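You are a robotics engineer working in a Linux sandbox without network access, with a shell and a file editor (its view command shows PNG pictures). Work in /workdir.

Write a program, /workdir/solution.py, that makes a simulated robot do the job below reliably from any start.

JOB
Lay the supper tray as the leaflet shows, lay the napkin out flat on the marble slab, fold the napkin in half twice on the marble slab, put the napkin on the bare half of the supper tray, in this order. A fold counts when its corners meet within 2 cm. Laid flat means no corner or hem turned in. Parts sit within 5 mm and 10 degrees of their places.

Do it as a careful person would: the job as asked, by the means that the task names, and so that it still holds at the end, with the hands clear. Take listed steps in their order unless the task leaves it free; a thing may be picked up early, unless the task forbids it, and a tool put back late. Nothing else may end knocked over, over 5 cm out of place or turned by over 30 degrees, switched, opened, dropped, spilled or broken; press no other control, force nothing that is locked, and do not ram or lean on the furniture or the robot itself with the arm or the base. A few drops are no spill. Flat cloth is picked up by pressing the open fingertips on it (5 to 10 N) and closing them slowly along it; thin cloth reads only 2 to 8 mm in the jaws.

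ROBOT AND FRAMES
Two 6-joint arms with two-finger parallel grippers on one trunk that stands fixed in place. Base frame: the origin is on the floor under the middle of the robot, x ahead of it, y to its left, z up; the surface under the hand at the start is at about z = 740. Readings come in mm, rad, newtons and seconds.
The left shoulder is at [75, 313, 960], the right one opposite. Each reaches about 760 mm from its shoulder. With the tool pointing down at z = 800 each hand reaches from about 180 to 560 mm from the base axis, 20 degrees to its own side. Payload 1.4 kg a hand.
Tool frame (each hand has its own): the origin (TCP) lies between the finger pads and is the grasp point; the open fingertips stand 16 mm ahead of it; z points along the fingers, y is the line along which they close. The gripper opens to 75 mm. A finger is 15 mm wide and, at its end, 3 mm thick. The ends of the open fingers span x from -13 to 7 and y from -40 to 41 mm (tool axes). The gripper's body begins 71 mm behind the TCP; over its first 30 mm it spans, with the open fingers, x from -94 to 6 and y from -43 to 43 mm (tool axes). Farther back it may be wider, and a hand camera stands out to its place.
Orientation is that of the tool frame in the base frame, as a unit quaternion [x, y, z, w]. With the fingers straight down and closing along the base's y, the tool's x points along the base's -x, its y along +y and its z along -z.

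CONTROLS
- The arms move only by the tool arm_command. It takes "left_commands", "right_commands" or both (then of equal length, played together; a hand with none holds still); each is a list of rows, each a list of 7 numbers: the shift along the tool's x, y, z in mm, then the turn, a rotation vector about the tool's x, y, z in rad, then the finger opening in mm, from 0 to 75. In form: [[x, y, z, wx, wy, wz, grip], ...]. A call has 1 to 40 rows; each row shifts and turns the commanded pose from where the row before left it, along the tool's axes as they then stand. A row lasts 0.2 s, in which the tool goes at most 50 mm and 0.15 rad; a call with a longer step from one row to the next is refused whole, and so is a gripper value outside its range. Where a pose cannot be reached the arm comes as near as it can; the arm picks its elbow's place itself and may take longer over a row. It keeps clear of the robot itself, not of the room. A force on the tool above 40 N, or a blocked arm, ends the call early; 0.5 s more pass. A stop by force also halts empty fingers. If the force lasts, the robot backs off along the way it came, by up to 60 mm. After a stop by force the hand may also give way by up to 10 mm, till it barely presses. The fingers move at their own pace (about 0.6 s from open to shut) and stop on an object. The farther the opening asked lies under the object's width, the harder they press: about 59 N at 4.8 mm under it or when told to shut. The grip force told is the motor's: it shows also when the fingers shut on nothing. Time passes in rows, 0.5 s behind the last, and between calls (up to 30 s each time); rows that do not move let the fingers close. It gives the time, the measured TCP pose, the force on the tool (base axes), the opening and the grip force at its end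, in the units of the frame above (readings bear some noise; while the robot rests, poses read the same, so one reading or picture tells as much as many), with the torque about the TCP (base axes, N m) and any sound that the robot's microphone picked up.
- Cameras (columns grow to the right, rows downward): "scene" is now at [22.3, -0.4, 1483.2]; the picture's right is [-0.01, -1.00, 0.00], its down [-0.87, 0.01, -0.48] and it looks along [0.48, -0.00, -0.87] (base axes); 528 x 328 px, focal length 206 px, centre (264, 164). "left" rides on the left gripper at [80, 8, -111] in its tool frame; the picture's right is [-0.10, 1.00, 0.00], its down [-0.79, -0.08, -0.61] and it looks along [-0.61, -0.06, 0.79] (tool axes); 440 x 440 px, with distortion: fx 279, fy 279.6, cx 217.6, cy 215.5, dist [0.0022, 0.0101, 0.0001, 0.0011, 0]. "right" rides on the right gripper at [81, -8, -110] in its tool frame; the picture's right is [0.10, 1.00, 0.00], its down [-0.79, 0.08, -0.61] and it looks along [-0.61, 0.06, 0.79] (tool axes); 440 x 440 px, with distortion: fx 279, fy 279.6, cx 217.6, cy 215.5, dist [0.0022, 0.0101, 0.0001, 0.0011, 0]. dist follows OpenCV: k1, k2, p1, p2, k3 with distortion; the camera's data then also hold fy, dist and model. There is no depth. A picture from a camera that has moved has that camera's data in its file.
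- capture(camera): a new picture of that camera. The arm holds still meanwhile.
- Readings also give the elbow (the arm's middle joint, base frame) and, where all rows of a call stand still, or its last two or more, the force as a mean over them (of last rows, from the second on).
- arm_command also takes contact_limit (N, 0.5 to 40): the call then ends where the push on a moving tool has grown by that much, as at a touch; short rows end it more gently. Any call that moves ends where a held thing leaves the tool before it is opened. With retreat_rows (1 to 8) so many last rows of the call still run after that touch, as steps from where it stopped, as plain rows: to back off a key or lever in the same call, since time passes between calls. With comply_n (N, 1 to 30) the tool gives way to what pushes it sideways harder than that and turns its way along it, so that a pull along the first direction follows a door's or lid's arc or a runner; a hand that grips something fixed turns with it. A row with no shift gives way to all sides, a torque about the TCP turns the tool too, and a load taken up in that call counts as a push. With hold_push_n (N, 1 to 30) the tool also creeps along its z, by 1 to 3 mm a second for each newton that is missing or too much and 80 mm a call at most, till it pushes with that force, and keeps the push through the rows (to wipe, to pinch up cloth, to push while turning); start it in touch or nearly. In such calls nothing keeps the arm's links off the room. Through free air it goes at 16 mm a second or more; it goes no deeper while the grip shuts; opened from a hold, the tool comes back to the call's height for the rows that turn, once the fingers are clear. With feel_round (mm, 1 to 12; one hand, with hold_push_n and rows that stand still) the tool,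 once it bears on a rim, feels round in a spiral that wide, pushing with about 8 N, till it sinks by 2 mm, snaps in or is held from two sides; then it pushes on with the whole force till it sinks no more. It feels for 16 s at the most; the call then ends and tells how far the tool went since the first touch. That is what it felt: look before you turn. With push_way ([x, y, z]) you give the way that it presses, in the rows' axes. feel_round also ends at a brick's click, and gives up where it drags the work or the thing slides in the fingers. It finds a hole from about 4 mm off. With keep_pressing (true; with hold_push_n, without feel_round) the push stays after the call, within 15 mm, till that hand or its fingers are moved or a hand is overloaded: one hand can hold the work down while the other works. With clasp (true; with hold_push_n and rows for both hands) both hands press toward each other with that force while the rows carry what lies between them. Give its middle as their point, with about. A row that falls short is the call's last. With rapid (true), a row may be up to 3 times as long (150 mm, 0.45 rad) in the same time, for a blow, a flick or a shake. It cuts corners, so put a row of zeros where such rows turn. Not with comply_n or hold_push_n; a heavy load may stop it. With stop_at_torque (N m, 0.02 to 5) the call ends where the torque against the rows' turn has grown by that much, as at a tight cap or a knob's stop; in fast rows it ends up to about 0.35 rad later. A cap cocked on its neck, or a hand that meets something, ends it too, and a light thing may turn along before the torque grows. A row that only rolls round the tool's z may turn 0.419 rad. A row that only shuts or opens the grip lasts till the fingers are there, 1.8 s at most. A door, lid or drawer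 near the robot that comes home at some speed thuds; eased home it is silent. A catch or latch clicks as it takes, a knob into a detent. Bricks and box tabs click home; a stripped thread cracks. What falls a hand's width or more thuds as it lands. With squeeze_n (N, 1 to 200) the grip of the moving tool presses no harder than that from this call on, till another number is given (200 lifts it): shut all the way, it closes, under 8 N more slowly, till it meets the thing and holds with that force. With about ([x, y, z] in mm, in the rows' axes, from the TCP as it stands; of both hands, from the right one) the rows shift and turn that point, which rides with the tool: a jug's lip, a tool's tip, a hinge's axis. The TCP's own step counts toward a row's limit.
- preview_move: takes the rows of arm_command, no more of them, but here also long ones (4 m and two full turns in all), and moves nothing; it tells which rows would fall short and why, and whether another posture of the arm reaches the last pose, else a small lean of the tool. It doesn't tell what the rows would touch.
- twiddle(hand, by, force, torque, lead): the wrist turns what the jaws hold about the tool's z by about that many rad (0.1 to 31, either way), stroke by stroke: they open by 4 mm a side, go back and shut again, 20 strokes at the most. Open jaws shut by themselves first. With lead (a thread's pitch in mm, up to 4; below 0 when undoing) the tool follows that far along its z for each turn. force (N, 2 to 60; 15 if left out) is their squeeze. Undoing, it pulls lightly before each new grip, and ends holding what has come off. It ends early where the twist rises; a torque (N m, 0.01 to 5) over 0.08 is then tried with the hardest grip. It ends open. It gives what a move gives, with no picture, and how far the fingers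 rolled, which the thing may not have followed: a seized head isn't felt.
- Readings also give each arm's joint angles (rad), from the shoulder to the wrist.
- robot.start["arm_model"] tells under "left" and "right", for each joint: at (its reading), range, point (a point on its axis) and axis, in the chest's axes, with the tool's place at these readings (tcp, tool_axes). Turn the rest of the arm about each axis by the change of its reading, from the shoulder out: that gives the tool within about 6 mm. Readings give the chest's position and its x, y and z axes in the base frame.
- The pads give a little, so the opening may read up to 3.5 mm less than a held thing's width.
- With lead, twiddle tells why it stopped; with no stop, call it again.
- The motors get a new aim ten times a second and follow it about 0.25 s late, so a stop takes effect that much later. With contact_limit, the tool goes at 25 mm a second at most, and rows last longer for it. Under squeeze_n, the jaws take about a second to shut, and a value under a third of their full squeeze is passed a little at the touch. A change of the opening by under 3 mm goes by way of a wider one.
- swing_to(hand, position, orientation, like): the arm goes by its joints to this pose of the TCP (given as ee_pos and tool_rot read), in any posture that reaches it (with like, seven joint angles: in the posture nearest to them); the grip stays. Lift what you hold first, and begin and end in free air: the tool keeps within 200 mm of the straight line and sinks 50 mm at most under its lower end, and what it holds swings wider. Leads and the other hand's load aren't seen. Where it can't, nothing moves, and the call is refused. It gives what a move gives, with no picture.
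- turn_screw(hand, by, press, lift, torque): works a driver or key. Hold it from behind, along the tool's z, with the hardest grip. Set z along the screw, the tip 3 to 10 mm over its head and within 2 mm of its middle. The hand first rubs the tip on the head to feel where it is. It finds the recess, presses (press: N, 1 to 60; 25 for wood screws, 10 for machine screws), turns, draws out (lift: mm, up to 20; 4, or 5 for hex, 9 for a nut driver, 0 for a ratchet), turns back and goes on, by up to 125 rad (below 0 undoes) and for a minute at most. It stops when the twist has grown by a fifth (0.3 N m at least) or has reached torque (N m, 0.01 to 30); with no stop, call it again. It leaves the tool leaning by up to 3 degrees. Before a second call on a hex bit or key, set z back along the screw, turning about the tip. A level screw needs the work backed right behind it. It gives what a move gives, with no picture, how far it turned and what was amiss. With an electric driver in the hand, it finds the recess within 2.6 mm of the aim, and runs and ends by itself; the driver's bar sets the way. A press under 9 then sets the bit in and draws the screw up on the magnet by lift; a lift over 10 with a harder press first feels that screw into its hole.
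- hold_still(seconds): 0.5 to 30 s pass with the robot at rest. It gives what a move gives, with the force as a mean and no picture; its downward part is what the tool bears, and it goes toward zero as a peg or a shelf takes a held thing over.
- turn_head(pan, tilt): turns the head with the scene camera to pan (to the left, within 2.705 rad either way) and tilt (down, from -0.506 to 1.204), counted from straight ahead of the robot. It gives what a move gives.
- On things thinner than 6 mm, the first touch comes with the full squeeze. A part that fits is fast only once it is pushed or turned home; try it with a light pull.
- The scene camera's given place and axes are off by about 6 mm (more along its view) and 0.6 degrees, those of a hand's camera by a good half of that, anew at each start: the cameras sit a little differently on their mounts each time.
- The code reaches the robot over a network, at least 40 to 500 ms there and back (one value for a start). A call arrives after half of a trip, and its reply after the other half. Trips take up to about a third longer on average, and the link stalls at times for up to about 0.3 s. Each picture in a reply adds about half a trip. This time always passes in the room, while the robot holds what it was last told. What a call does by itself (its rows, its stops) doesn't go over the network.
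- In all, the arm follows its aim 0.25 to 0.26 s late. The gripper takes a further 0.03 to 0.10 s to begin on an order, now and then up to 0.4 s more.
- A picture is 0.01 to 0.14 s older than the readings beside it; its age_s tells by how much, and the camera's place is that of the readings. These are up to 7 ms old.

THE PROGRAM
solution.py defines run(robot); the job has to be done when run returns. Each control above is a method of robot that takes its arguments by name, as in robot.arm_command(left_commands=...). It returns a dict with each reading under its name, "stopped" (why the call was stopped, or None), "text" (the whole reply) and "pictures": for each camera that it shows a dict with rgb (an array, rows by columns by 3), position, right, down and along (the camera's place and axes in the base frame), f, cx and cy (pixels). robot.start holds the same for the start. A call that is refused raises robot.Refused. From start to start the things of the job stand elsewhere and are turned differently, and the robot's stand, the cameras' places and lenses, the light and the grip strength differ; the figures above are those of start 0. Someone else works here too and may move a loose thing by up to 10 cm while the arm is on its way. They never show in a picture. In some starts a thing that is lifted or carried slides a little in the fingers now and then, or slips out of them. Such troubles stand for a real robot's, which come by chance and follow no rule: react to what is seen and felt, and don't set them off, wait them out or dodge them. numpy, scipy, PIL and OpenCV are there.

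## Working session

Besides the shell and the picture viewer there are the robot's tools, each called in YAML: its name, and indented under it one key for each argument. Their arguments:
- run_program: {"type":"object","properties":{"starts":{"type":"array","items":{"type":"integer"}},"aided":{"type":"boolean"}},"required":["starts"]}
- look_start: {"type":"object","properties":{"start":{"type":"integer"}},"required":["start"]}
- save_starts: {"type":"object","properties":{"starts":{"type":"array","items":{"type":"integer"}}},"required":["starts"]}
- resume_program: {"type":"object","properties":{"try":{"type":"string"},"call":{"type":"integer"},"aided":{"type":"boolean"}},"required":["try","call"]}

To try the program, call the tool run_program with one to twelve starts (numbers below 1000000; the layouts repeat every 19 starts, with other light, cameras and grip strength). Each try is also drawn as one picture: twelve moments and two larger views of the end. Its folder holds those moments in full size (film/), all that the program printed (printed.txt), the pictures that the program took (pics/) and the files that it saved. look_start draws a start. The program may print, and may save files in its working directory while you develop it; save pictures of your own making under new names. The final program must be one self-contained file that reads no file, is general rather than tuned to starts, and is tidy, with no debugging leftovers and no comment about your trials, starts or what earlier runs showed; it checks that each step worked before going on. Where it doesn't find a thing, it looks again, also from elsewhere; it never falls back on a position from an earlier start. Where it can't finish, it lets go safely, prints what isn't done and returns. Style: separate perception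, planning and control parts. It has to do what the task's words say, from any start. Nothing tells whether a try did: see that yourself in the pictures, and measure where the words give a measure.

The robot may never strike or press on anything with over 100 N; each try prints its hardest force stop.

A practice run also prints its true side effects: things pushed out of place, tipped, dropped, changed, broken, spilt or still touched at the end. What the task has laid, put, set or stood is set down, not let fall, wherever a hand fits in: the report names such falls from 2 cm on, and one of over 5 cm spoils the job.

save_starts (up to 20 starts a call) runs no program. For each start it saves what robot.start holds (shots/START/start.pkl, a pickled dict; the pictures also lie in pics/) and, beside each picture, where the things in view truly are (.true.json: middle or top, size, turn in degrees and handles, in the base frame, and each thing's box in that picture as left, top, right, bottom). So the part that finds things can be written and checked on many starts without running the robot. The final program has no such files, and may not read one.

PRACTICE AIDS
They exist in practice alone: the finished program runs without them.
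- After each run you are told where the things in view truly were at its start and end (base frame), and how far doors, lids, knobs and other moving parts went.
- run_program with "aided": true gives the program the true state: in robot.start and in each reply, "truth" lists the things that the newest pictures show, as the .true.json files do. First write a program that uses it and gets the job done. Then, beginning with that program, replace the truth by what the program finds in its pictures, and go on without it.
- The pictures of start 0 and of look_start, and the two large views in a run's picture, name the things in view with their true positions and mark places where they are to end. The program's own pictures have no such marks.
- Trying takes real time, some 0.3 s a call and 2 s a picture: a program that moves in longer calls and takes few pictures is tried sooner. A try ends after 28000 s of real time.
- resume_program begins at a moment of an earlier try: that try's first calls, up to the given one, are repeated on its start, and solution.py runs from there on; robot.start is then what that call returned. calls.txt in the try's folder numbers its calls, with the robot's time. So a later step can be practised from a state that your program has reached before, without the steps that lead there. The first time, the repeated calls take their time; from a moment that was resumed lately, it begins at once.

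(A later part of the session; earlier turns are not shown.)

```bash
cd /workdir; cat dev/p9_cloth.py; cat dev/p9z_job.py; cat dev/x_full.py dev/x_cloth.py
```

```text
# ======================================================================================
# The job: the napkin
# ======================================================================================

STUB = 30.0             # this much of a pinched hem stands between the fingers
TAUT = 9.0              # each hand is told to go this much farther than a held hem lets it


class NapkinWork:
    """Corners are counted anticlockwise from the near right one."""

    def __init__(self, hands, table, tray):
        self.hands, self.slab, self.tray = hands, table.slab.middle, tray
        self.turned, self.mishaps = False, 0
        board_edge = table.board.middle[1] - np.abs(table.board.axes[1]) @ table.board.half
        left = min(self.slab[1] + 15, board_edge - 160, 285)
        self.middle = at_height([max(402, self.slab[0] - 42), max(left, self.slab[1] - 45)], TABLE_Z)

    def look(self, middle=None, half=(165, 165)):
        """Looks where the napkin should be; if it isn't all there, looks again where it is seen."""
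        hands, middle = self.hands, self.middle if middle is None else middle
        for _ in range(2):
            hands.park(hands.right)
            points = middle + np.array(combinations(*np.outer(half, np.linspace(-1, 1, 7)), [0])).T
            views = hands.look_at(hands.left, points, 130 + 1.45 * max(half), 0)
            self.views = views  #D
            try:
                self.napkin = Napkin(views, middle, self.tray.box())
                if self.napkin.all_seen:
                    break
            except Trouble:
                middle = at_height(self.slab - [0, 110, 0], TABLE_Z)
                self.napkin = Napkin(hands.look_over(middle - [220, 380, 0], middle + [220, 380, 0]), middle, self.tray.box(), 420)
            P('AGAIN', self.napkin.middle - middle)  #D
            middle = at_height(self.napkin.middle, middle[2])
        return self.napkin

    def plan_hems(self, takes, laters, bite=28.0, dip=0.5):
        """Pinches for the left hand or for both. A take is a corner, its neighbour, and the distance from the corner.

        The inner finger comes down a bite from the hem; after a mishap the pinch is varied."""
        bite, dip, further = np.array([bite, dip, 0]) + [(0, 0, 0), (0, 0, 4), (4, -1, 8), (-3, 1.5, 0)][self.mishaps % 4]
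        hems = [self.napkin.hem_point(corner, toward, distance + further) for corner, toward, distance in takes]
        wishes = [(point + (bite / 2 - 6) * inward, inward, later) for (point, inward), later in zip(hems, laters)]
        return self.hands.plan_touches(self.hands.both[:len(takes)], wishes, pinch_track(bite + 12, bite / 2 - 1, dip))

    def put_down(self):
        """After a mishap: a hand that still holds cloth lays it down, and both hands rise."""
        hands = self.hands
        for arm in sorted(hands.both, key=Arm.holds):
            if arm.holds():
                outward = unit(at_height(arm.tips(), TABLE_Z) - self.middle)
                if arm.tips()[2] > TABLE_Z + 60:
                    outward = unit([-1, 0.7 if arm is hands.left else -0.7, 0])
                    hands.park(hands.other(arm))
                    hands.carry([arm], [[(self.middle + d * outward + z * UP, arm.axes())]
                                        for d, z in ((-60, 240), (130, 12))], 20)
                hands.let_go([arm], outward)
            elif arm.tips()[2] < TABLE_Z + 70:
                hands.glide([arm], [60 * UP], 15, PINCH_OPENING)

    def draw_out(self):
        """Pulls the crumpled napkin by its far left part, so that two corners lie apart and within reach."""
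        hands, arms, napkin = self.hands, [self.hands.left], self.napkin
        inward = unit(napkin.middle - napkin.corners[2])
        point = napkin.corners[2] + 30 * inward
        hands.pinch(arms, hands.plan_touches(arms, [(point, inward, None)], pinch_track(50, 1, 0), 1))
        pull = self.middle + [70, 112, 0] - point
        hands.glide(arms, [0.1 * pull + 20 * UP, 0.95 * pull + 20 * UP, pull], 15)
        hands.glide(arms, [30 * UP, 80 * UP], 10, [15, 30, 45])

    def plan_spread(self, first, second, insets):
        chord = wrap(heading(self.napkin.corners[first] - self.napkin.corners[second]) - np.pi / 2)
        takes = [(first, second, insets[0]), (second, first, insets[1])]
        inwards = np.array([heading(self.napkin.hem_point(*take)[1]) for take in takes])
        turns = -chord - wrap(inwards - chord, np.pi)
        laters = [(self.middle + [-120, y, 0], angle, 0) for y, angle in zip((110, -110), inwards + turns)]
        return self.plan_hems(takes, laters), turns, NAPKIN_SIDE - sum(insets)

    def spread(self):
        """Lifts the napkin by two corners, lets it hang with a taut hem and lays it down toward the robot."""
        hands, arms, middle = self.hands, self.hands.both, self.middle
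        plan, turns, width = self.choose_spread()
        starts, held = hands.pinch(arms, plan)
        between, centre = starts[0] - starts[1], starts.mean(0)
        chord, half = wrap(heading(between) - np.pi / 2), norm(between) / 2 + 4

        def station(point, share=1.0):
            across = half * way((1 - share) * chord + np.pi / 2)
            return [(point + side * across, about(UP, share * turned) @ axes) for side, turned, axes in zip((1, -1), turns, held)]

        above, hang = at_height(centre + 70 * unit(self.napkin.middle - centre), 880), middle + [80, 0, 300]
        hands.carry(arms, [station(above, 0), station(at_height((above + middle) / 2, 980), 0.4),
                           station(middle + [20, 0, 290], 0.8), station(hang)], 25)
        while (arms[1].miss() - arms[0].miss())[1] / 2 < TAUT - 2 and half < width / 2 + TAUT:
            half = min(half + 8, width / 2 + TAUT)
            hands.carry(arms, [station(hang)], 6)
        path = [(168, 295), (166, 266), (105, 242), (22, 158), (-58, 78), (-122, 10)]
        hands.carry(arms, [station(middle + [x, 0, z]) for x, z in path], 15)
        hands.let_go(arms, way(np.pi), length=37)
        self.turned = self.napkin.area > 0.6 * NAPKIN_SIDE ** 2

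    def turn_hem_out(self):
        """Both hands scoop the near hem outward, where it has fallen back over the cloth."""
        hems = [self.napkin.hem_point(*take) for take in ((3, 0, 40), (0, 3, 40))]
        depths = np.clip((NAPKIN_SIDE - self.napkin.sides()[[2, 0]]) / 2 + 24, 36, 50)
        self.hands.smooth(self.hands.both, [(point + depth * inward, -inward) for (point, inward), depth in zip(hems, depths)], SCOOP)

    def stroke(self, point, outward):
        """Strokes with the nearer hand, or with the other if that one can't."""
        for arm in sorted(self.hands.both, key=lambda arm: norm(point - arm.model.kin.base)):
            try:
                self.hands.park(self.hands.other(arm))
                return self.hands.smooth([arm], [(point, outward)])
            except Trouble as trouble:
                P("TROUBLE stroke", trouble)  #D
                self.put_down()

    def iron_corner(self, corner, dent):
        (point, first), (_, second) = [self.napkin.hem_point(corner, (corner + side) % 4, 0) for side in (1, -1)]
        inward = unit(first + second)
        self.stroke(point + max(48, 1.6 * dent + 12) * inward, -inward)

    def iron_corners(self):
        for corner, dent in enumerate(self.napkin.dents()[0]):
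            if dent > 12:
                self.iron_corner(corner, dent)

    def lay_flat(self, steps=()):
        steps, self.turned = list(steps), False
        for _ in range(14):
            napkin = self.look()
            right, far, left, near = napkin.sides() / NAPKIN_SIDE
            if self.turned and napkin.is_spread() and steps[-2:] != [self.iron_corners] * 2:
                if napkin.dents()[0].max() < (20 if steps[-1] == self.iron_corners else 12):
                    return
                steps.append(self.iron_corners)
            elif self.mishaps and norm(napkin.middle - self.middle) > 70 / self.mishaps and steps[-1] != self.centre:
                steps.append(self.centre)
            elif not steps or napkin.area < 0.6 * NAPKIN_SIDE ** 2 and steps[-3:] == [self.spread] * 3:
                steps.append(self.draw_out)
            elif min(far, near) > 0.92 and 0.76 < min(right, left) < 0.93 and steps[-2:] != [self.turn_hem_out] * 2:
                steps.append(self.turn_hem_out)
            else:
                steps.append(self.spread)
            P("STEP", steps[-1].__name__)  #D
            self.attempt(steps[-1])
        raise Trouble("the napkin doesn't lie flat")

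    def slide(self, shift):
        """Presses both fingertips on the napkin's leading side and draws it along."""
        napkin, ahead = self.napkin, unit(shift)
        point = napkin.middle + 0.55 * min(((napkin.hull - napkin.middle) @ ahead).max(), 160) * ahead
        P('SLIDE', shift)  #D
        self.hands.smooth([self.hands.left], [(point, ahead)], np.array([[0, 0, 0, 50], [norm(shift), 0, 0, 50]]))

    def centre(self):
        self.slide(self.middle - self.napkin.middle)

    def attempt(self, step):
        try:
            step()
            self.mishaps = 0
        except Trouble as trouble:
            P("TROUBLE", trouble, [a.stopped for a in self.hands.both])  #D
            self.mishaps += 1
            self.put_down()
        return not self.mishaps

    def choose_spread(self):
        napkin = self.napkin
        crumpled = napkin.area < 0.6 * NAPKIN_SIDE ** 2
        for first, second in [(3, 0), (1, 0), (0, 1)] if crumpled else [(1, 0), (0, 1), (3, 0)]:
            try:
                return self.plan_spread(first, second, (32, 12) if crumpled else (12, 12))
            except Trouble:
                continue
        raise Trouble("no two corners are within reach")

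    def fold(self, arms, takes, lift, drag, bite, dip, stubs, aside, height, lean):
        """Takes an edge over to the opposite one, and follows that one if it slides meanwhile."""
        hands, napkin = self.hands, self.napkin
        goals, inwards = np.swapaxes([napkin.hem_point((2 * a - b) % 4, (a + 2) % 4, distance) for a, b, distance in takes], 0, 1)
        ahead = -unit(inwards.sum(0))
        across, sides = np.cross(UP, ahead), np.linspace(1, -1, len(arms))[:, None] * (len(arms) - 1)
        laters = [(goal - (drag + 20) * ahead + 20 * UP, heading(ahead), 2) for goal in goals]
        starts, held = hands.pinch(arms, self.plan_hems(takes, laters, bite, dip))
        if max(arm.opening for arm in arms) > 5.5:
            raise Trouble("the cloth is wedged between the fingertips")
        held = [about(UP, wrap(heading(ahead) - heading(axes[:, 1]), np.pi)) @ axes for axes in held]

        def go(ends, forward, *path, step=10):
            hands.carry(arms, [[(end + d * forward + z * UP, about(np.cross(UP, forward), share * lean) @ axes)
                                for end, axes in zip(ends, held)] for d, z, share in path], step)

        def follow(views, known):
            return [napkin.motion([view], ahead, *motion) for view, motion in zip(views, known)]

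        def landing():
            ends = np.array([spin @ goal + shift for goal, (spin, shift) in zip(goals, motions)])
            leftward = unit(ends[0] - ends[-1] + motions[0][0] @ across)
            forward = np.cross(leftward, UP)
            return ends.mean(0) + (sides * half + aside) * leftward - np.outer(stubs, forward), forward

        go(starts + TAUT * sides * across, ahead, *lift)
        views = [arm.look() for arm in arms]
        motions = follow(views, [napkin.motion(views, ahead, np.eye(3), -drag * ahead, 7.5 + drag / 2.4)] * len(arms))
        watched(napkin, motions, goals, arms)  #D
        if len(arms) == 1 and napkin.still_lies(views[0], takes[0][0]):
            go(starts, ahead, (30, 50, 0), (0, 11, 0))
            hands.let_go(arms, -ahead, 10)
            raise Trouble("a layer of the napkin stayed behind")
        half = norm(arms[0].tips() + arms[0].miss() - arms[-1].tips() - arms[-1].miss()) / 2 + 2
        free = NAPKIN_SIDE / 2 - STUB
        go(*landing(), (4 - free, free - 6, 0.2), (-0.55 * free, 0.78 * free, 0.55), (-0.27 * free, 0.43 * free, 0.9))
        motions = follow([arm.look() for arm in arms], motions)
        watched(napkin, motions, goals, arms)  #D
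        ends, forward = landing()
        go(ends, forward, (-10, height + 10, 1), (-3, height, 1), (0, height, 1), step=5)
        for arm in arms:
            arm.settle(1.5, 3)
        hands.let_slip(arms, forward)
        return ends + np.outer(stubs, forward), forward

    def fold_away(self):
        """The first fold: both hands take the near hem to the far one."""
        hands = self.hands
        lacking = at_height([258, self.tray.pose[0][1] + 148, 0] - self.napkin.frame()[[0, 3]].min(0), 0)
        if lacking.max() > 18:
            self.slide(np.maximum(lacking, 0))
            self.look()
        hems, forward = self.fold(hands.both, [(3, 0, 19), (0, 3, 24)], lift=[(0, 25, 0), (0, 80, 0), (0, 160, 0), (15, 124, 0)],
                                  drag=92, bite=self.V['bite1'], dip=0.5, stubs=(20, 35), aside=4, height=17, lean=0)
        self.attempt(lambda: hands.smooth(hands.both, [(hem - 60 * forward + UP, forward) for hem in hems]))
        self.look(hems.mean(0) - 70 * forward, (95, 165))
        P('STAGE fold1')  #D

    def fold_leftward(self):
        """The second fold: the left hand takes both layers of the right edge to the left one."""
        (hem,), forward = self.fold([self.hands.left], [(0, 1, self.V['inset'])], lift=[(0, 25, 0), (30, 62, 0), (80, 85, 0)],
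                                    drag=9, bite=self.V['bite2'], dip=2, stubs=(35,), aside=0, height=self.V['z2'], lean=1.1)
        napkin = self.look(hem - 70 * forward, (95, 95))
        P('STAGE fold2')  #D
        point, inward = napkin.hem_point(2, 3, 25)
        outward = unit(0.6 * np.cross(UP, inward) - inward)
        for distance in (115, 55) if napkin.evenness(2, 65, 85) < 0.27 else (60,):
            self.stroke(point - distance * outward + 2 * UP, outward)
        self.look(napkin.middle + 15 * outward, (95, 95))
        P('STAGE ironed', self.napkin.is_folded(2))  #D

    def move_to_tray(self):
        """Takes the folded napkin by its closed corner and draws it over the tray's rim."""
        hands, arms, frame, bare = self.hands, [self.hands.left], self.napkin.frame(), self.tray.point([-56, 11, 0])
        inward, ahead = unit(frame[2] - frame[0]), way(-0.75 * np.pi)
        wish = frame[0] + 13 * inward, inward, (bare, heading(-ahead), 0)
        (start,), (held,) = hands.pinch(arms, hands.plan_touches(arms, [wish], pinch_track(48, 24, 2), 10))
        held = about(UP, wrap(heading(-ahead) - heading(inward))) @ held
        goal = at_height(bare + 73 * ahead, TABLE_Z)
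        path = [start + [0, -20, 40], goal - 55 * ahead + [0, 140, 46], goal - 55 * ahead + 46 * UP, goal + 20 * UP]
        hands.carry(arms, [[(point, held)] for point in path if point[1] < start[1] or point is path[-1]], 12)
        hands.let_go(arms, ahead, 19, 30)

    def fold_twice(self):
        for _ in range(10):
            if self.napkin.is_folded(2):
                return
            step = self.fold_leftward if self.napkin.is_folded(1) else self.fold_away if self.napkin.is_spread() else None
            if not step and self.napkin.area < 0.6 * NAPKIN_SIDE ** 2:  #D
                raise Trouble("NOT FOLDED")  #D
            if not step:
                self.lay_flat([self.fold_away])
            elif not self.attempt(step):
                self.look(self.napkin.middle)
        raise Trouble("the napkin's corners don't meet")

    def put_on_tray(self):
        bare = self.tray.point([-64, 0, 8])
        for _ in range(4):
            moved = self.attempt(self.move_to_tray)
            napkin = self.look(bare if moved else self.napkin.middle, (95, 95))
            P('STAGE tray', napkin.middle - bare, napkin.sides())  #D
            if np.abs(napkin.middle - bare)[:2].max() < 30:
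                return
        raise Trouble("the napkin isn't on the tray's bare half")


# ======================================================================================
# The job as a whole
# ======================================================================================

# The first pictures: the hand's bearing, reach, height, roll, tilt and opening.
SURVEY = {"right": [(45, 300, 985, 0, 0, 75), (30, 400, 930, 60, 0, 75), (60, 380, 985, -20, 15, 0), (75, 380, 960, -70, 0, 75),
                    (55, 330, 930, 20, -8, 0), (15, 280, 985, 40, 0, 75), (0, 260, 985, 0, 0, 75)],
          "left": [(70, 250, 985, 0, 0, 0), (52, 370, 985, -10, 12, 0), (40, 390, 950, -75, 0, 75), (30, 250, 985, 0, 0, 0),
                   (15, 380, 985, 0, 15, 0), (-5, 400, 930, 70, 0, 75), (-25, 250, 985, 0, 0, 0), (-45, 400, 950, 50, 0, 75),
                   (-25, 340, 890, 0, -15, 75), (10, 330, 990, -60, 0, 75)]}


def survey(hands):
    """Looks over the table with both hands and calibrates the arms by these pictures."""
    calibration, views = Calibration([arm.model for arm in hands.both]), []
    hands.travel(hands.left, hands.polar(hands.left, *SURVEY["left"][0][:5]), 0)
    for arm in (hands.right, hands.left):
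        own = []
        for *pose, opening in SURVEY[arm.side]:
            hands.travel(arm, hands.polar(arm, *pose), opening)
            own.append(arm.look())
            calibration.add(own[-1])
        calibration.tips[arm.side] = find_fingertips([view for view in own if view.opening > 70])
        arm.model.white = find_white(own)
        views += own
    calibration.solve()
    table = Table(views)
    calibration.decks = [table.board, Box(table.tray.middle - 7 * UP, [160, 105, 4], table.tray.axes)]
    calibration.solve((2, 1.2, 0.8, 0.6, 0.6, 0.6))
    DEV.note('models', **{a.side: dict(errors=a.model.errors) for a in hands.both})  #D
    return Table(views), views


def run(robot):
    hands = Hands(robot)
    undone = ["lay the tray", "lay the napkin flat", "fold it twice", "put it on the tray"]
    try:
        table, views = survey(hands)
        tray_work = TrayWork(hands, table, views)
        tray_work.lay_all()
        undone.pop(0)
        napkin_work = NapkinWork(hands, table, tray_work.tray)
        for step in (napkin_work.lay_flat, napkin_work.fold_twice, napkin_work.put_on_tray):
            step()
            undone.pop(0)
    except (Trouble, robot.Refused) as trouble:
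        print(f"Not done: {', '.join(undone)} ({trouble})")
    finish(hands, tray_work)  #D

n=ticket()
NapkinWork.V=dict(bite1=29,bite2=(31,34)[n%2],inset=76,z2=(18,25)[n//2%2])
before(TrayWork,'lay_all',lambda s:P('variant',n))

def run(robot):
    H,W=setup(robot);P('variant',n);W.lay_flat();W.fold_twice();W.put_on_tray();quiet(H)
```

```bash
cd /workdir; cat dev/p3_napkin.py dev/p5_clothplan.py dev/p7_hands.py
```

```text
# ======================================================================================
# Perception: the napkin
# ======================================================================================

NAPKIN_SIDE = 288.0
CHECKS, CHECK_PITCH = 12, 23.3      # whole dark checks along a side, and their spacing


class Napkin:
    """The napkin's outline from above, and its four outermost corners, anticlockwise from the near right one."""

    def __init__(self, views, middle, tray, reach=260):
        grid = Grid(middle - reach, middle + reach)
        points = grid.points(middle[2] + 3)
        red, seen = mosaic(views, points, lambda view: view.redness)
        red = seen * (red - np.median(red[seen & (np.abs(red) < 0.12)]))
        self.tray = tray
        cloth = self.cover(red, points, 1)
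        outlines = cv2.findContours(cloth, cv2.RETR_EXTERNAL, cv2.CHAIN_APPROX_NONE)[0]
        outline = max(outlines, key=cv2.contourArea, default=None)
        if outline is None or cv2.contourArea(outline) < 5000:
            raise Trouble("the napkin is not in view")
        self.grid, self.area, self.pattern = grid, cv2.contourArea(outline), blur(cloth_shade(red), 1.5)
        self.looks = cloth_looks(red, cloth, 1)
        self.all_seen = cv2.erode(np.uint8(seen), disc(4))[outline[:, 0, 1], outline[:, 0, 0]].mean() > 0.94
        self.outline = at_height(grid.place(outline[:, 0]), TABLE_Z)
        self.hull = at_height(grid.place(cv2.convexHull(outline)[:, 0]), TABLE_Z)
        self.corners = widest_four(self.hull)
        self.middle = self.corners.mean(0)
        self.weave = Weave(grid, red, self.frame())

    def cover(self, red, points, step):
        """1 where the napkin lies, on a grid of that step; the tray is reddish too."""
        cloth = np.uint8(red > np.where(self.tray.distance(points) < 14, 0.55, 0.1)) & cv2.dilate(np.uint8(red > 0.6), disc(22 // step))
        return cv2.morphologyEx(cv2.erode(cloth, disc(1 // step)), cv2.MORPH_CLOSE, disc(12 // step))

    def box(self):
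        return Box((self.hull.min(0) + self.hull.max(0)) / 2, np.ptp(self.hull, axis=0) / 2 + [-10, -10, 55])

    def edge(self, start, end, low, high):
        """A point and the direction of the outline between low and high mm along the way from start to end."""
        ahead = unit(end - start)
        inward = np.cross(UP, ahead) * np.sign(np.cross(ahead, self.middle - start)[2])
        along, across = (self.outline - start) @ ahead, (self.outline - start) @ inward
        stops = np.linspace(low, high, 24)
        depth = np.array([across[np.abs(along - stop) < 4].min(initial=99) for stop in stops])
        slope = np.median((depth[12:] - depth[:12]) / (stops[12] - stops[0]))
        return start + np.median(depth - slope * stops) * inward, unit(ahead + slope * inward)

    def frame(self):
        """Where the corners would be if the four sides ran straight on."""
        sides = zip(self.corners, np.roll(self.corners, -1, 0))
        lines = [self.edge(a, b, 0.08 * norm(b - a), 0.92 * norm(b - a)) for a, b in sides]
        return np.array([crossing(*lines[k - 1], *lines[k]) for k in range(4)])

    def hem_point(self, corner, toward, distance):
        """The point of the edge at that distance from a corner, and the way inward there."""
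        if self.weave.is_whole():
            return self.weave.hem_point(corner, toward, distance)
        start, end, other = self.corners[[corner, toward, (2 * corner - toward) % 4]]
        point, ahead = self.edge(start, end, max(distance - 25, 4), distance + 35)
        meeting = crossing(point, ahead, *self.edge(start, other, 4, 40))
        inward = np.cross(UP, ahead) * np.sign(np.cross(end - start, self.middle - start)[2])
        return point + (distance + np.clip((meeting - point) @ ahead, -6, 6)) * ahead, inward

    def dents(self):
        """How far the outline stays from each corner of the weave, and from each of its hems."""
        rim = np.array([[self.weave.place(at) for at in row] for row in np.linspace(self.weave.corners, np.roll(self.weave.corners, -1, 0), 13)])
        gaps = norm(rim[:, :, None] - self.outline).min(-1)
        return gaps[0], gaps[2:-2].max(0)

    def sides(self):
        frame = self.frame()
        return norm(np.roll(frame, -1, 0) - frame)

    def is_spread(self):
        return self.weave.is_whole() and self.dents()[1].max() < 14 and self.sides()[0] > 275

    def evenness(self, corner, *distances):
        """How plainly the checks show on the way in from a corner: about 0.45 where the cloth is smooth."""
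        frame = self.frame()
        ways = unit(frame[[(corner + 1) % 4, corner - 1]] - frame[corner])
        patch = Grid([-24, -24], [24, 24]).points(0).reshape(-1, 3)
        shades = sample(self.pattern, self.grid.pixel(frame[corner] + np.outer(distances, unit(ways.sum(0)))[:, None] + patch))
        shades = unit(shades - shades.mean(1, keepdims=True)) / len(patch) ** 0.5
        return np.abs(shades @ np.exp(2j * np.pi * patch @ self.weave.ways.T / CHECK_PITCH ** 2)).min()

    def is_folded(self, times):
        wanted = np.tile([NAPKIN_SIDE / 2, NAPKIN_SIDE / times], 2) + 2
        return np.abs(self.sides() - wanted).max() < 20 and min(self.evenness(corner, 65, 85) for corner in (times, 2)) > 0.2

    def still_lies(self, view, corner):
        """Whether the view shows cloth where that corner lay."""
        patch = self.frame()[corner] + 30 * unit(self.middle - self.frame()[corner])
        red, seen = mosaic([view], Grid(patch - 20, patch + 20, 2).points(), lambda view: view.redness)
        return seen.mean() > 0.3 and (red[seen] > 0.5).mean() > 0.1

    def glimpse(self, view, ahead, spin, shift):
        """Points on and around the cloth that a hand sees ahead of it, moved back by a motion, and their shades."""
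        points = self.grid.points(TABLE_Z + 3)[::2, ::2]
        now = points @ spin.T + shift
        red, seen = mosaic([view], now, lambda view: view.redness)
        red = seen * (red - np.median(view.redness[(view.clear > 0) & (np.abs(view.redness) < 0.12)]))
        seen = cv2.erode(np.uint8(seen), disc(3)) & cv2.dilate(np.uint8(self.looks[::2, ::2] > 1), disc(20)) > 0
        seen &= ((now - view.tool[0] - view.tool[1] @ TIPS) @ ahead > 12) & (norm(now - view.place) < 1.9 * (view.place[2] - TABLE_Z))
        some = slice(None, None, seen.sum() // 600 + 1)
        return points[seen][some], cloth_looks(red, self.cover(red, now, 2), 2)[seen][some]

    def misfit(self, places, shades, pivot, tried):
        """How ill the shades fit under each tried motion: a shift in x and y, and a turn about the pivot."""
        fits = []
        for part in np.array_split(tried, 16):
            before = (places - pivot - at_height(part, 0)[:, None]) @ about(UP, part[:, 2]) + pivot
            fits.append(np.abs(sample(self.looks, self.grid.pixel(before)) - shades).mean(1))
        return np.concatenate(fits) + 0.02 * ((tried / [30, 30, 0.1]) ** 2).sum(1)

    def motion(self, views, ahead, spin, shift, reach=11):
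        """Renews the turn and shift that the cloth has made, by its checks and its edge, within reach of the known one."""
        glimpses = [self.glimpse(view, ahead, spin, shift) for view in views]
        glimpses = [(places, shades) for places, shades in glimpses if len(places) > 240]
        if not glimpses:
            return spin, shift
        pivot, best = np.vstack([places for places, _ in glimpses]).mean(0), np.zeros(3)
        for steps, count in (([3.6, 3.6, 0.015 + reach / 3000], int(reach / 3.6)), ([0.6, 0.6, 0.005], 3)):
            tried = best + np.array(combinations(*[np.arange(-n, n + 1) for n in (count, count, 4)])).T * steps
            best = tried[sum(self.misfit(*glimpse, pivot, tried) for glimpse in glimpses).argmin()]
        more = about(UP, best[2])
        return spin @ more, shift + spin @ (pivot + at_height(best, 0) - more @ pivot)


class Weave:
    """The whole dark checks of the top layer, numbered away from the robot and to the left."""

    def __init__(self, grid, red, frame):
        soft = blur(np.minimum(red, 0.7), 3)
        points = at_height(grid.place(np.argwhere((soft == cv2.dilate(soft, disc(7))) & (soft > 0.42))[:, ::-1]), TABLE_Z)
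        if not len(points):
            raise Trouble("the napkin's checks are not in view")
        ways = self.ways = CHECK_PITCH * unit([frame[1] + frame[2] - frame[0] - frame[3], frame[2] + frame[3] - frame[0] - frame[1]])
        reached = [norm(points - frame.mean(0)).argmin()]
        numbers = [np.zeros(2)]
        for check, number in zip(reached, numbers):
            for step in np.vstack([np.eye(2), -np.eye(2)]):
                misses = norm(points - points[check] - step @ ways)
                if misses.min() < 6 and misses.argmin() not in reached:
                    reached.append(misses.argmin())
                    numbers.append(number + step)
        self.points, self.numbers = points[reached], np.array(numbers)
        self.numbers -= [max(range(1 - CHECKS, 1), key=lambda first: ((line >= first) & (line < first + CHECKS)).sum())
                         for line in self.numbers.T]
        self.count = ((self.numbers >= 0) & (self.numbers < CHECKS)).all(1).sum()
        (near, far), (right, left) = [self.hems(grid, soft, axis) for axis in (0, 1)]
        self.corners = np.array([[near, right], [far, right], [far, left], [near, left]])

    def hems(self, grid, soft, axis):
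        """The numbers of two opposite hems: one lies half a pitch out, the other runs through a further row of checks."""
        low, high = [sample(soft, grid.pixel([self.place(np.roll([row, along], axis)) for along in range(CHECKS)])).mean()
                     for row in (-0.85, CHECKS - 0.15)]
        return (-0.95, CHECKS - 0.5) if low > high else (-0.5, CHECKS - 0.05)

    def is_whole(self):
        return self.count > CHECKS * (CHECKS - 1) + 4

    def place(self, number):
        """Where the cloth at these numbers would lie if it ran on flat from the inner checks nearby."""
        offsets = self.numbers - number
        far = norm(offsets) + 9 * ((self.numbers < 1) | (self.numbers > CHECKS - 2)).any(1)
        weights = np.exp(-(far - far.min()) ** 2 / 8)[:, None]
        return np.linalg.lstsq(np.c_[offsets, 1 + 0 * far] * weights, self.points * weights, rcond=None)[0][2]

    def hem_point(self, corner, toward, distance):
        along = unit(self.corners[toward] - self.corners[corner])
        point, further = [self.place(self.corners[corner] + along * (distance / CHECK_PITCH + more)) for more in (0, 3)]
        return point, np.cross(UP, unit(further - point)) * (1 if toward == (corner + 1) % 4 else -1)


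def cloth_shade(redness):
    """0 on the marble, 0.4 on the napkin's pink stripes and 1 on its dark checks."""
    return np.interp(redness, [0.03, 0.14, 0.7], [0, 0.4, 1])


def cloth_looks(redness, cover, step):
    """The shade, raised all over the napkin so that its edge counts for more than its checks."""
    return blur(cover * (1.5 + cloth_shade(redness)), 1.5 / step)


def crossing(first, first_way, second, second_way):
    sine = np.cross(first_way, second_way)[2]
    return first + first_way * np.cross(second - first, second_way)[2] / (sine if abs(sine) > 0.05 else np.inf)


def widest_four(hull):
    """The four points of a convex outline that span the largest area."""
    height = np.cross((hull[None] - hull[:, None])[:, :, None], (hull[None] - hull[:, None])[:, None])[..., 2]
    a, c = np.unravel_index((height.max(2) - height.min(2)).argmax(), height.shape[:2])
    corners = hull[[a, height[a, c].argmin(), c, height[a, c].argmax()]]
    return np.roll(corners, -corners.sum(1).argmin(), 0)


# ======================================================================================
# Planning: hands on the cloth
# ======================================================================================

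PINCH_OPENING = 40.0


def pinch_track(opening=PINCH_OPENING, slide=13.0, dip=0.5):
    """A track has rows of: the hand's way ahead, its rise, the lean that lowers the hind finger, and the opening."""
    return np.array([[0, 0, dip / opening, opening], [slide, 0, dip / opening, 0]])


STROKE = np.array([[0, 0, 0.05, 0], [9, 0, 0.05, 10], [45, 0, 0.05, 70]])
SCOOP = np.array([[0, 0, 0.03, 0], [11, 0, 0.03, 17], [21, 6, 0.3, 38], [31, 6, 0.22, 55], [41, 1, 0.04, 73]])


def touch_options(model, point, ahead, later, track, solids, weight):
    """Costs and motor angles (hovering, just above, along the track) of the ways to touch at a point, best first.

    The fingers are to move along ahead. later is a place where they must be able to move along another heading,
    that heading, and the cost of having to lean otherwise there."""
    pleat = heading(ahead) + np.pi / 2
    yaw, tilt = combinations(pleat + np.radians(np.arange(-180, 180, 7.5)), np.radians(np.arange(-20, 50, 5.0)))
    stops = np.vstack([track[0], track[0], track, track[-1]])
    stops[[0, 1, -1], 1] += 14
    axes = about(way(pleat + wrap(yaw - pleat, np.pi))[:, None], -stops[:, 2]) @ tool_axes(yaw, tilt)[:, None]
    places = point + stops[:, :2] @ [ahead, UP] - axes @ TIPS
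    places[:, 0] -= 52 * axes[:, 0, :, 2]
    q, good = model.solve(places, axes)
    cost = np.abs(tilt) + tilt ** 2 + 0.15 * q[:, 1, 5] ** 2 + weight * np.abs(wrap(yaw - pleat, np.pi))
    if later is not None:
        place, later_yaw = later[0], yaw + later[1] - heading(ahead)
        then, reached = model.solve(place - tool_axes(later_yaw, tilt) @ TIPS, tool_axes(later_yaw, tilt))
        roll = wrap(later_yaw - model.kin.bearing(place))
        cost = cost + 4 * np.maximum(np.abs(roll) - 1.85, 0) + later[2] * ~(reached & (then[:, 2] > 0.75) & (tilt > -0.1))
    q, cost = q[good.all(1), :-1], cost[good.all(1)]
    room = np.min([arm_clearance(model, q[:, k], opening, solids) for k, opening in enumerate(stops[:-1, 3])], 0)
    order = np.argsort(np.where(room > 3, cost, np.inf))[:(room > 3).sum()]
    return cost[order], q[order]


def best_together(models, options):
    """The cheapest of each arm's options such that the arms stay well apart; None if there is none."""
    if not all(len(cost) for cost, _ in options):
        return None
    if len(models) == 1:
        return [options[0][1][0]]
    coarse = np.r_[0, 1, 28:30, 30:39:2, 39:42, 44:55]
    (first, radii), (second, _) = [model.balls(q[:150], PINCH_OPENING, False) for model, (_, q) in zip(models, options)]
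    first, second, radii = first[..., coarse, :], second[..., coarse, :], radii[coarse]
    costs = options[0][0][:150, None] + options[1][0][:150]
    order, best, choice = np.argsort(costs, axis=None), np.inf, None
    for start in range(0, len(order), 300):
        a, b = np.unravel_index(order[start:start + 300], costs.shape)
        if costs[a[0], b[0]] >= best:
            break
        spare = gap_between(first[a], radii, second[b], radii).min(1) - ARM_GAP
        total = costs[a, b] + np.where(spare > 6, np.maximum(30 - spare, 0) / 60, np.inf)
        if total.min() < best:
            best, choice = total.min(), [options[0][1][a[total.argmin()]], options[1][1][b[total.argmin()]]]
    return choice


def plan_touches(models, wishes, track, solids, weight=3.0):
    """Each arm's motor angles, and the openings, for wishes of a point, a way ahead and a later need."""
    found = best_together(models, [touch_options(model, *wish, track, solids, weight) for model, wish in zip(models, wishes)])
    if not found:
        raise Trouble("the napkin can't be reached there")
    return found, track[:, 3]


def plan_carry(models, starts, stations, solids, step):
    """Paths that take the fingertips through stations (a point and wanted axes for each hand), leaning as needed."""
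    twist, lean, aside = combinations(np.radians([-90, -60, -40, -25, -12, 0, 12, 25, 40, 60, 90]),
                                      np.radians(np.arange(-36, 79, 6)), np.radians([-30, -15, 0, 15, 30]))
    paths = [[q] for q in starts]
    for station in stations:
        options = []
        for model, path, (point, wanted) in zip(models, paths, station):
            place, before = model.pose(path[-1])
            bearing = model.kin.bearing(point)
            axes = about(way(bearing), aside) @ about(way(bearing - np.pi / 2), lean) @ about(UP, twist) @ wanted
            spin = turn_vector(before.T @ axes)
            share = np.array([[1 / 3], [2 / 3], [1.0]])
            axes = before @ turn(spin[:, None] * share)
            tips = place + before @ TIPS
            q, good = model.solve(tips + (point - tips) * share - axes @ TIPS, axes)
            cost = 1.3 * np.abs(twist) + 0.6 * np.hypot(lean, aside) + 0.3 * norm(spin) + 2 * np.maximum(0.75 - q[:, -1, 2], 0)
            q, cost = q[good.all(1)], cost[good.all(1)]
            cost = cost + np.where(arm_clearance(model, q, PINCH_OPENING, solids).min(1) > 4, 0, np.inf)
            order = np.argsort(cost)[:np.isfinite(cost).sum()]
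            options.append((cost[order], q[order]))
        found = best_together(models, options)
        if not found:
            P("carry", np.round(station[0][0]), [len(c) for c, _ in options])  #D
            raise Trouble("the napkin can't be carried there")
        ends = [q[-1] for q in found]
        lines = [np.array([path[-1], *straight_path(model, path[-1], [model.pose(end)], step)])
                 for model, path, end in zip(models, paths, ends)]
        for path, line in zip(paths, lines):
            path += list(resample(line, np.arange(len(line)), max(map(len, lines)))[1:])
    return [path[1:] for path in paths]


# ======================================================================================
# Control: both arms among the things on the table
# ======================================================================================

class Hands:
    """Both arms; they keep clear of each other and of the solids."""

    LOW_THINGS = Box([400, 0, TABLE_Z], [900, 1500, 40])    # a hand that travels stays above this

    def __init__(self, robot):
        self.robot = robot
        self.both = self.left, self.right = [Arm(robot, "left"), Arm(robot, "right")]
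        self.solids = []

    def other(self, arm):
        return self.right if arm is self.left else self.left

    def obstacles(self, arms):
        return [*self.solids, *[arm_solid(a.model, a.q, a.opening) for a in self.both if a not in arms]]

    def room(self, arm, opening, alone=False):
        solids = [self.LOW_THINGS, *self.obstacles(self.both if alone else [arm])]
        return lambda q: arm_clearance(arm.model, q, opening, solids, arm.load)

    def travel(self, arm, q, grip=None, step=40, make_way=True):
        """Goes to motor angles through free air; the other arm makes way if it must."""
        opening = max(arm.opening, grip or 0)
        for _ in range(3):
            try:
                path = free_path(arm.model, arm.aim, q, self.room(arm, opening), step)
            except Trouble:
                if not make_way:
                    raise
                self.park(self.other(arm))
                path = free_path(arm.model, arm.aim, q, self.room(arm, opening), step)
            if arm.follow(path, grip):
                return arm.learn()
            if arm.stopped:
                break
        raise Trouble("an arm was stopped on its way")

    def polar(self, arm, bearing, radius, z, roll=0, tilt=0):
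        """Motor angles for a pose given from the arm's own base, in degrees."""
        bearing, roll, tilt = np.radians([bearing, roll, tilt])
        q, _ = arm.model.solve(at_height(arm.model.kin.base + radius * way(bearing), z), tool_axes(bearing + roll, tilt))
        return np.clip(q, arm.model.kin.low, arm.model.kin.high)

    def park(self, arm):
        q = self.polar(arm, 45 if arm is self.left else -20, 280, 975)
        if np.abs(q - arm.aim).max() > 0.02:
            self.travel(arm, q, make_way=False)

    def look_at(self, arm, points, distance, grip=None, most=3):
        """Pictures that together show the points."""
        unseen, views = np.ones(len(points), bool), []
        opening = arm.opening if grip is None else grip
        example = View(self.robot.start["pictures"][arm.side], arm.model, arm.q, opening)
        while unseen.any() and len(views) < most:
            q, sees = plan_view(example, arm.aim, points, unseen, distance, self.room(arm, opening, alone=True))
            if not len(q) or not sees[0, unseen].any():
                break
            self.travel(arm, q[0], grip)
            views.append(arm.look())
            unseen &= ~sees[0]
        if not views:
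            raise Trouble("a place can't be looked at")
        return views

    def nearer_first(self, point):
        return sorted(self.both, key=lambda arm: norm((point - arm.model.kin.base)[:2]))

    def look_over(self, low, high):
        """Pictures of the table within these bounds, each part by the nearer arm."""
        points, views = Grid(low, high, 50).points().reshape(-1, 3), []
        for arm, side in zip(self.both, (points[:, 1] >= 0, points[:, 1] < 0)):
            if side.any():
                self.park(self.other(arm))
                views += self.look_at(arm, points[side], 380, 0, 7)
        return views

    def look_closely(self, point, screens):
        """Two pictures of a point from different sides."""
        views = []
        for arm in self.nearer_first(point):
            self.park(self.other(arm))
            while len(views) < 2:
                q = plan_close_view(arm.model, arm.aim, point, views, screens, self.room(arm, 75))
                if not len(q):
                    break
                self.travel(arm, q[0], 75)
                views.append(arm.look())
            if views:
                return views
        raise Trouble("a place can't be looked at")

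    @staticmethod
    def move_straight(arm, pose, step):
        if not arm.follow(straight_path(arm.model, arm.aim, [pose], step)):
            raise Trouble("a hand was stopped")

    def shift(self, arms, offset, step):
        if not drive({arm: arm.line(offset, step) for arm in arms}):
            raise Trouble("a hand was stopped")

    def carry(self, arms, stations, step, grips=None):
        """Takes the fingertips through stations: a point and wanted axes for each hand."""
        paths = plan_carry([a.model for a in arms], [a.aim for a in arms], stations, self.obstacles(arms), step)
        if not drive(dict(zip(arms, paths)), grips):
            raise Trouble("the napkin slipped, or a hand was stopped")

    def glide(self, arms, offsets, step, grips=None):
        self.carry(arms, [[(arm.tips() + offset, arm.axes()) for arm in arms] for offset in offsets], step, grips)

    def plan_touches(self, arms, wishes, track, weight=3.0):
        return plan_touches([arm.model for arm in arms], wishes, track, self.obstacles(self.both), weight)

    def rub(self, arms, plan, force):
        """Presses the fingertips down and takes them along a planned track."""
        stops, openings = plan
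        grips = np.linspace(openings[0], openings[-1], int((np.ptp(openings) or 40) / 4.5) + 3)
        self.travel(arms[0], stops[0][0], grips[0])
        if len(arms) == 2:
            try:
                self.travel(arms[1], stops[1][0], grips[0], make_way=False)
            except Trouble:
                self.travel(arms[1], stops[1][0], grips[0])
                self.travel(arms[0], stops[0][0], grips[0], make_way=False)
        if not drive({arm: np.linspace(q[0], q[1], 4)[1:] for arm, q in zip(arms, stops)}):
            raise Trouble("a hand was stopped")
        commands = {}
        for arm, q in zip(arms, stops):
            arm.settle(1.5, 2)
            down = arm.leading(np.linspace(q[1], q[2], 4)[1:])[:-2]
            along = arm.pressing(resample(q[2:], np.abs(openings - openings[0]) + np.arange(len(openings)) / 99, len(grips)), force)
            commands[arm] = down + [(down[-1] + along[0]) / 2] + along[:1] * 2 + along + along[-1:] * 3 + [q[-1]]
        drive(commands, np.r_[[grips[0]] * 6, grips], lead=False)

    def pinch(self, arms, plan, force=8.0):
        """Gives where the fingertips hold the cloth, and their axes."""
        self.rub(arms, plan, force)
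        self.shift(arms, 12 * UP, 6)
        if not all(arm.holds() for arm in arms):
            raise Trouble("the fingers closed on nothing")
        return at_height([arm.tips() for arm in arms], TABLE_Z), [arm.axes() for arm in arms]

    def let_go(self, arms, ahead, height=9.0, length=40.0, pull=0.0):
        """Pulls on, opens and sweeps the held hem forward with the hind finger, so that it falls flat."""
        held = [(at_height(arm.tips(), TABLE_Z + height + 13 * abs(arm.axes()[2, 1])), arm.axes()) for arm in arms]
        for distances, grips in (([15], [0] * int(pull / 4) + [7, 14, 20, 26]), ([26, length], 26)):
            for arm in arms:
                arm.settle(2.5, 2)
            self.carry(arms, [[(point + (pull + d) * ahead, axes) for point, axes in held] for d in distances], 4, grips)
        self.glide(arms, [25 * UP, 60 * UP - 25 * ahead], 12)

    def let_slip(self, arms, ahead):
        """Opens while the hind finger stays where it is, and rises so that the held hem is tipped forward."""
        plog('landed', tp(arms), round(arms[0].axes()[2, 1], 2))  #D
        lean = abs(arms[0].axes()[2, 1])
        self.glide(arms, [18 * ahead + 15 * lean * UP], 3, [6, 12, 18, 24, 30])
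        plog('opened')  #D
        clear = 20 * lean ** 3 * ahead
        self.glide(arms, [clear + 4 * ahead + 14 * (1 - lean ** 3) * UP, clear + 16 * ahead + 30 * UP, clear + 55 * UP], 8)
        plog('risen')  #D

    def smooth(self, arms, wishes, track=STROKE):
        """One fingertip pins the cloth while the other strokes away from it and lays over what stands up."""
        self.rub(arms, self.plan_touches(arms, [(*wish, None) for wish in wishes], track, 6), 5)
        self.glide(arms, [20 * UP, 55 * UP - 20 * wishes[0][1]], 12)
```

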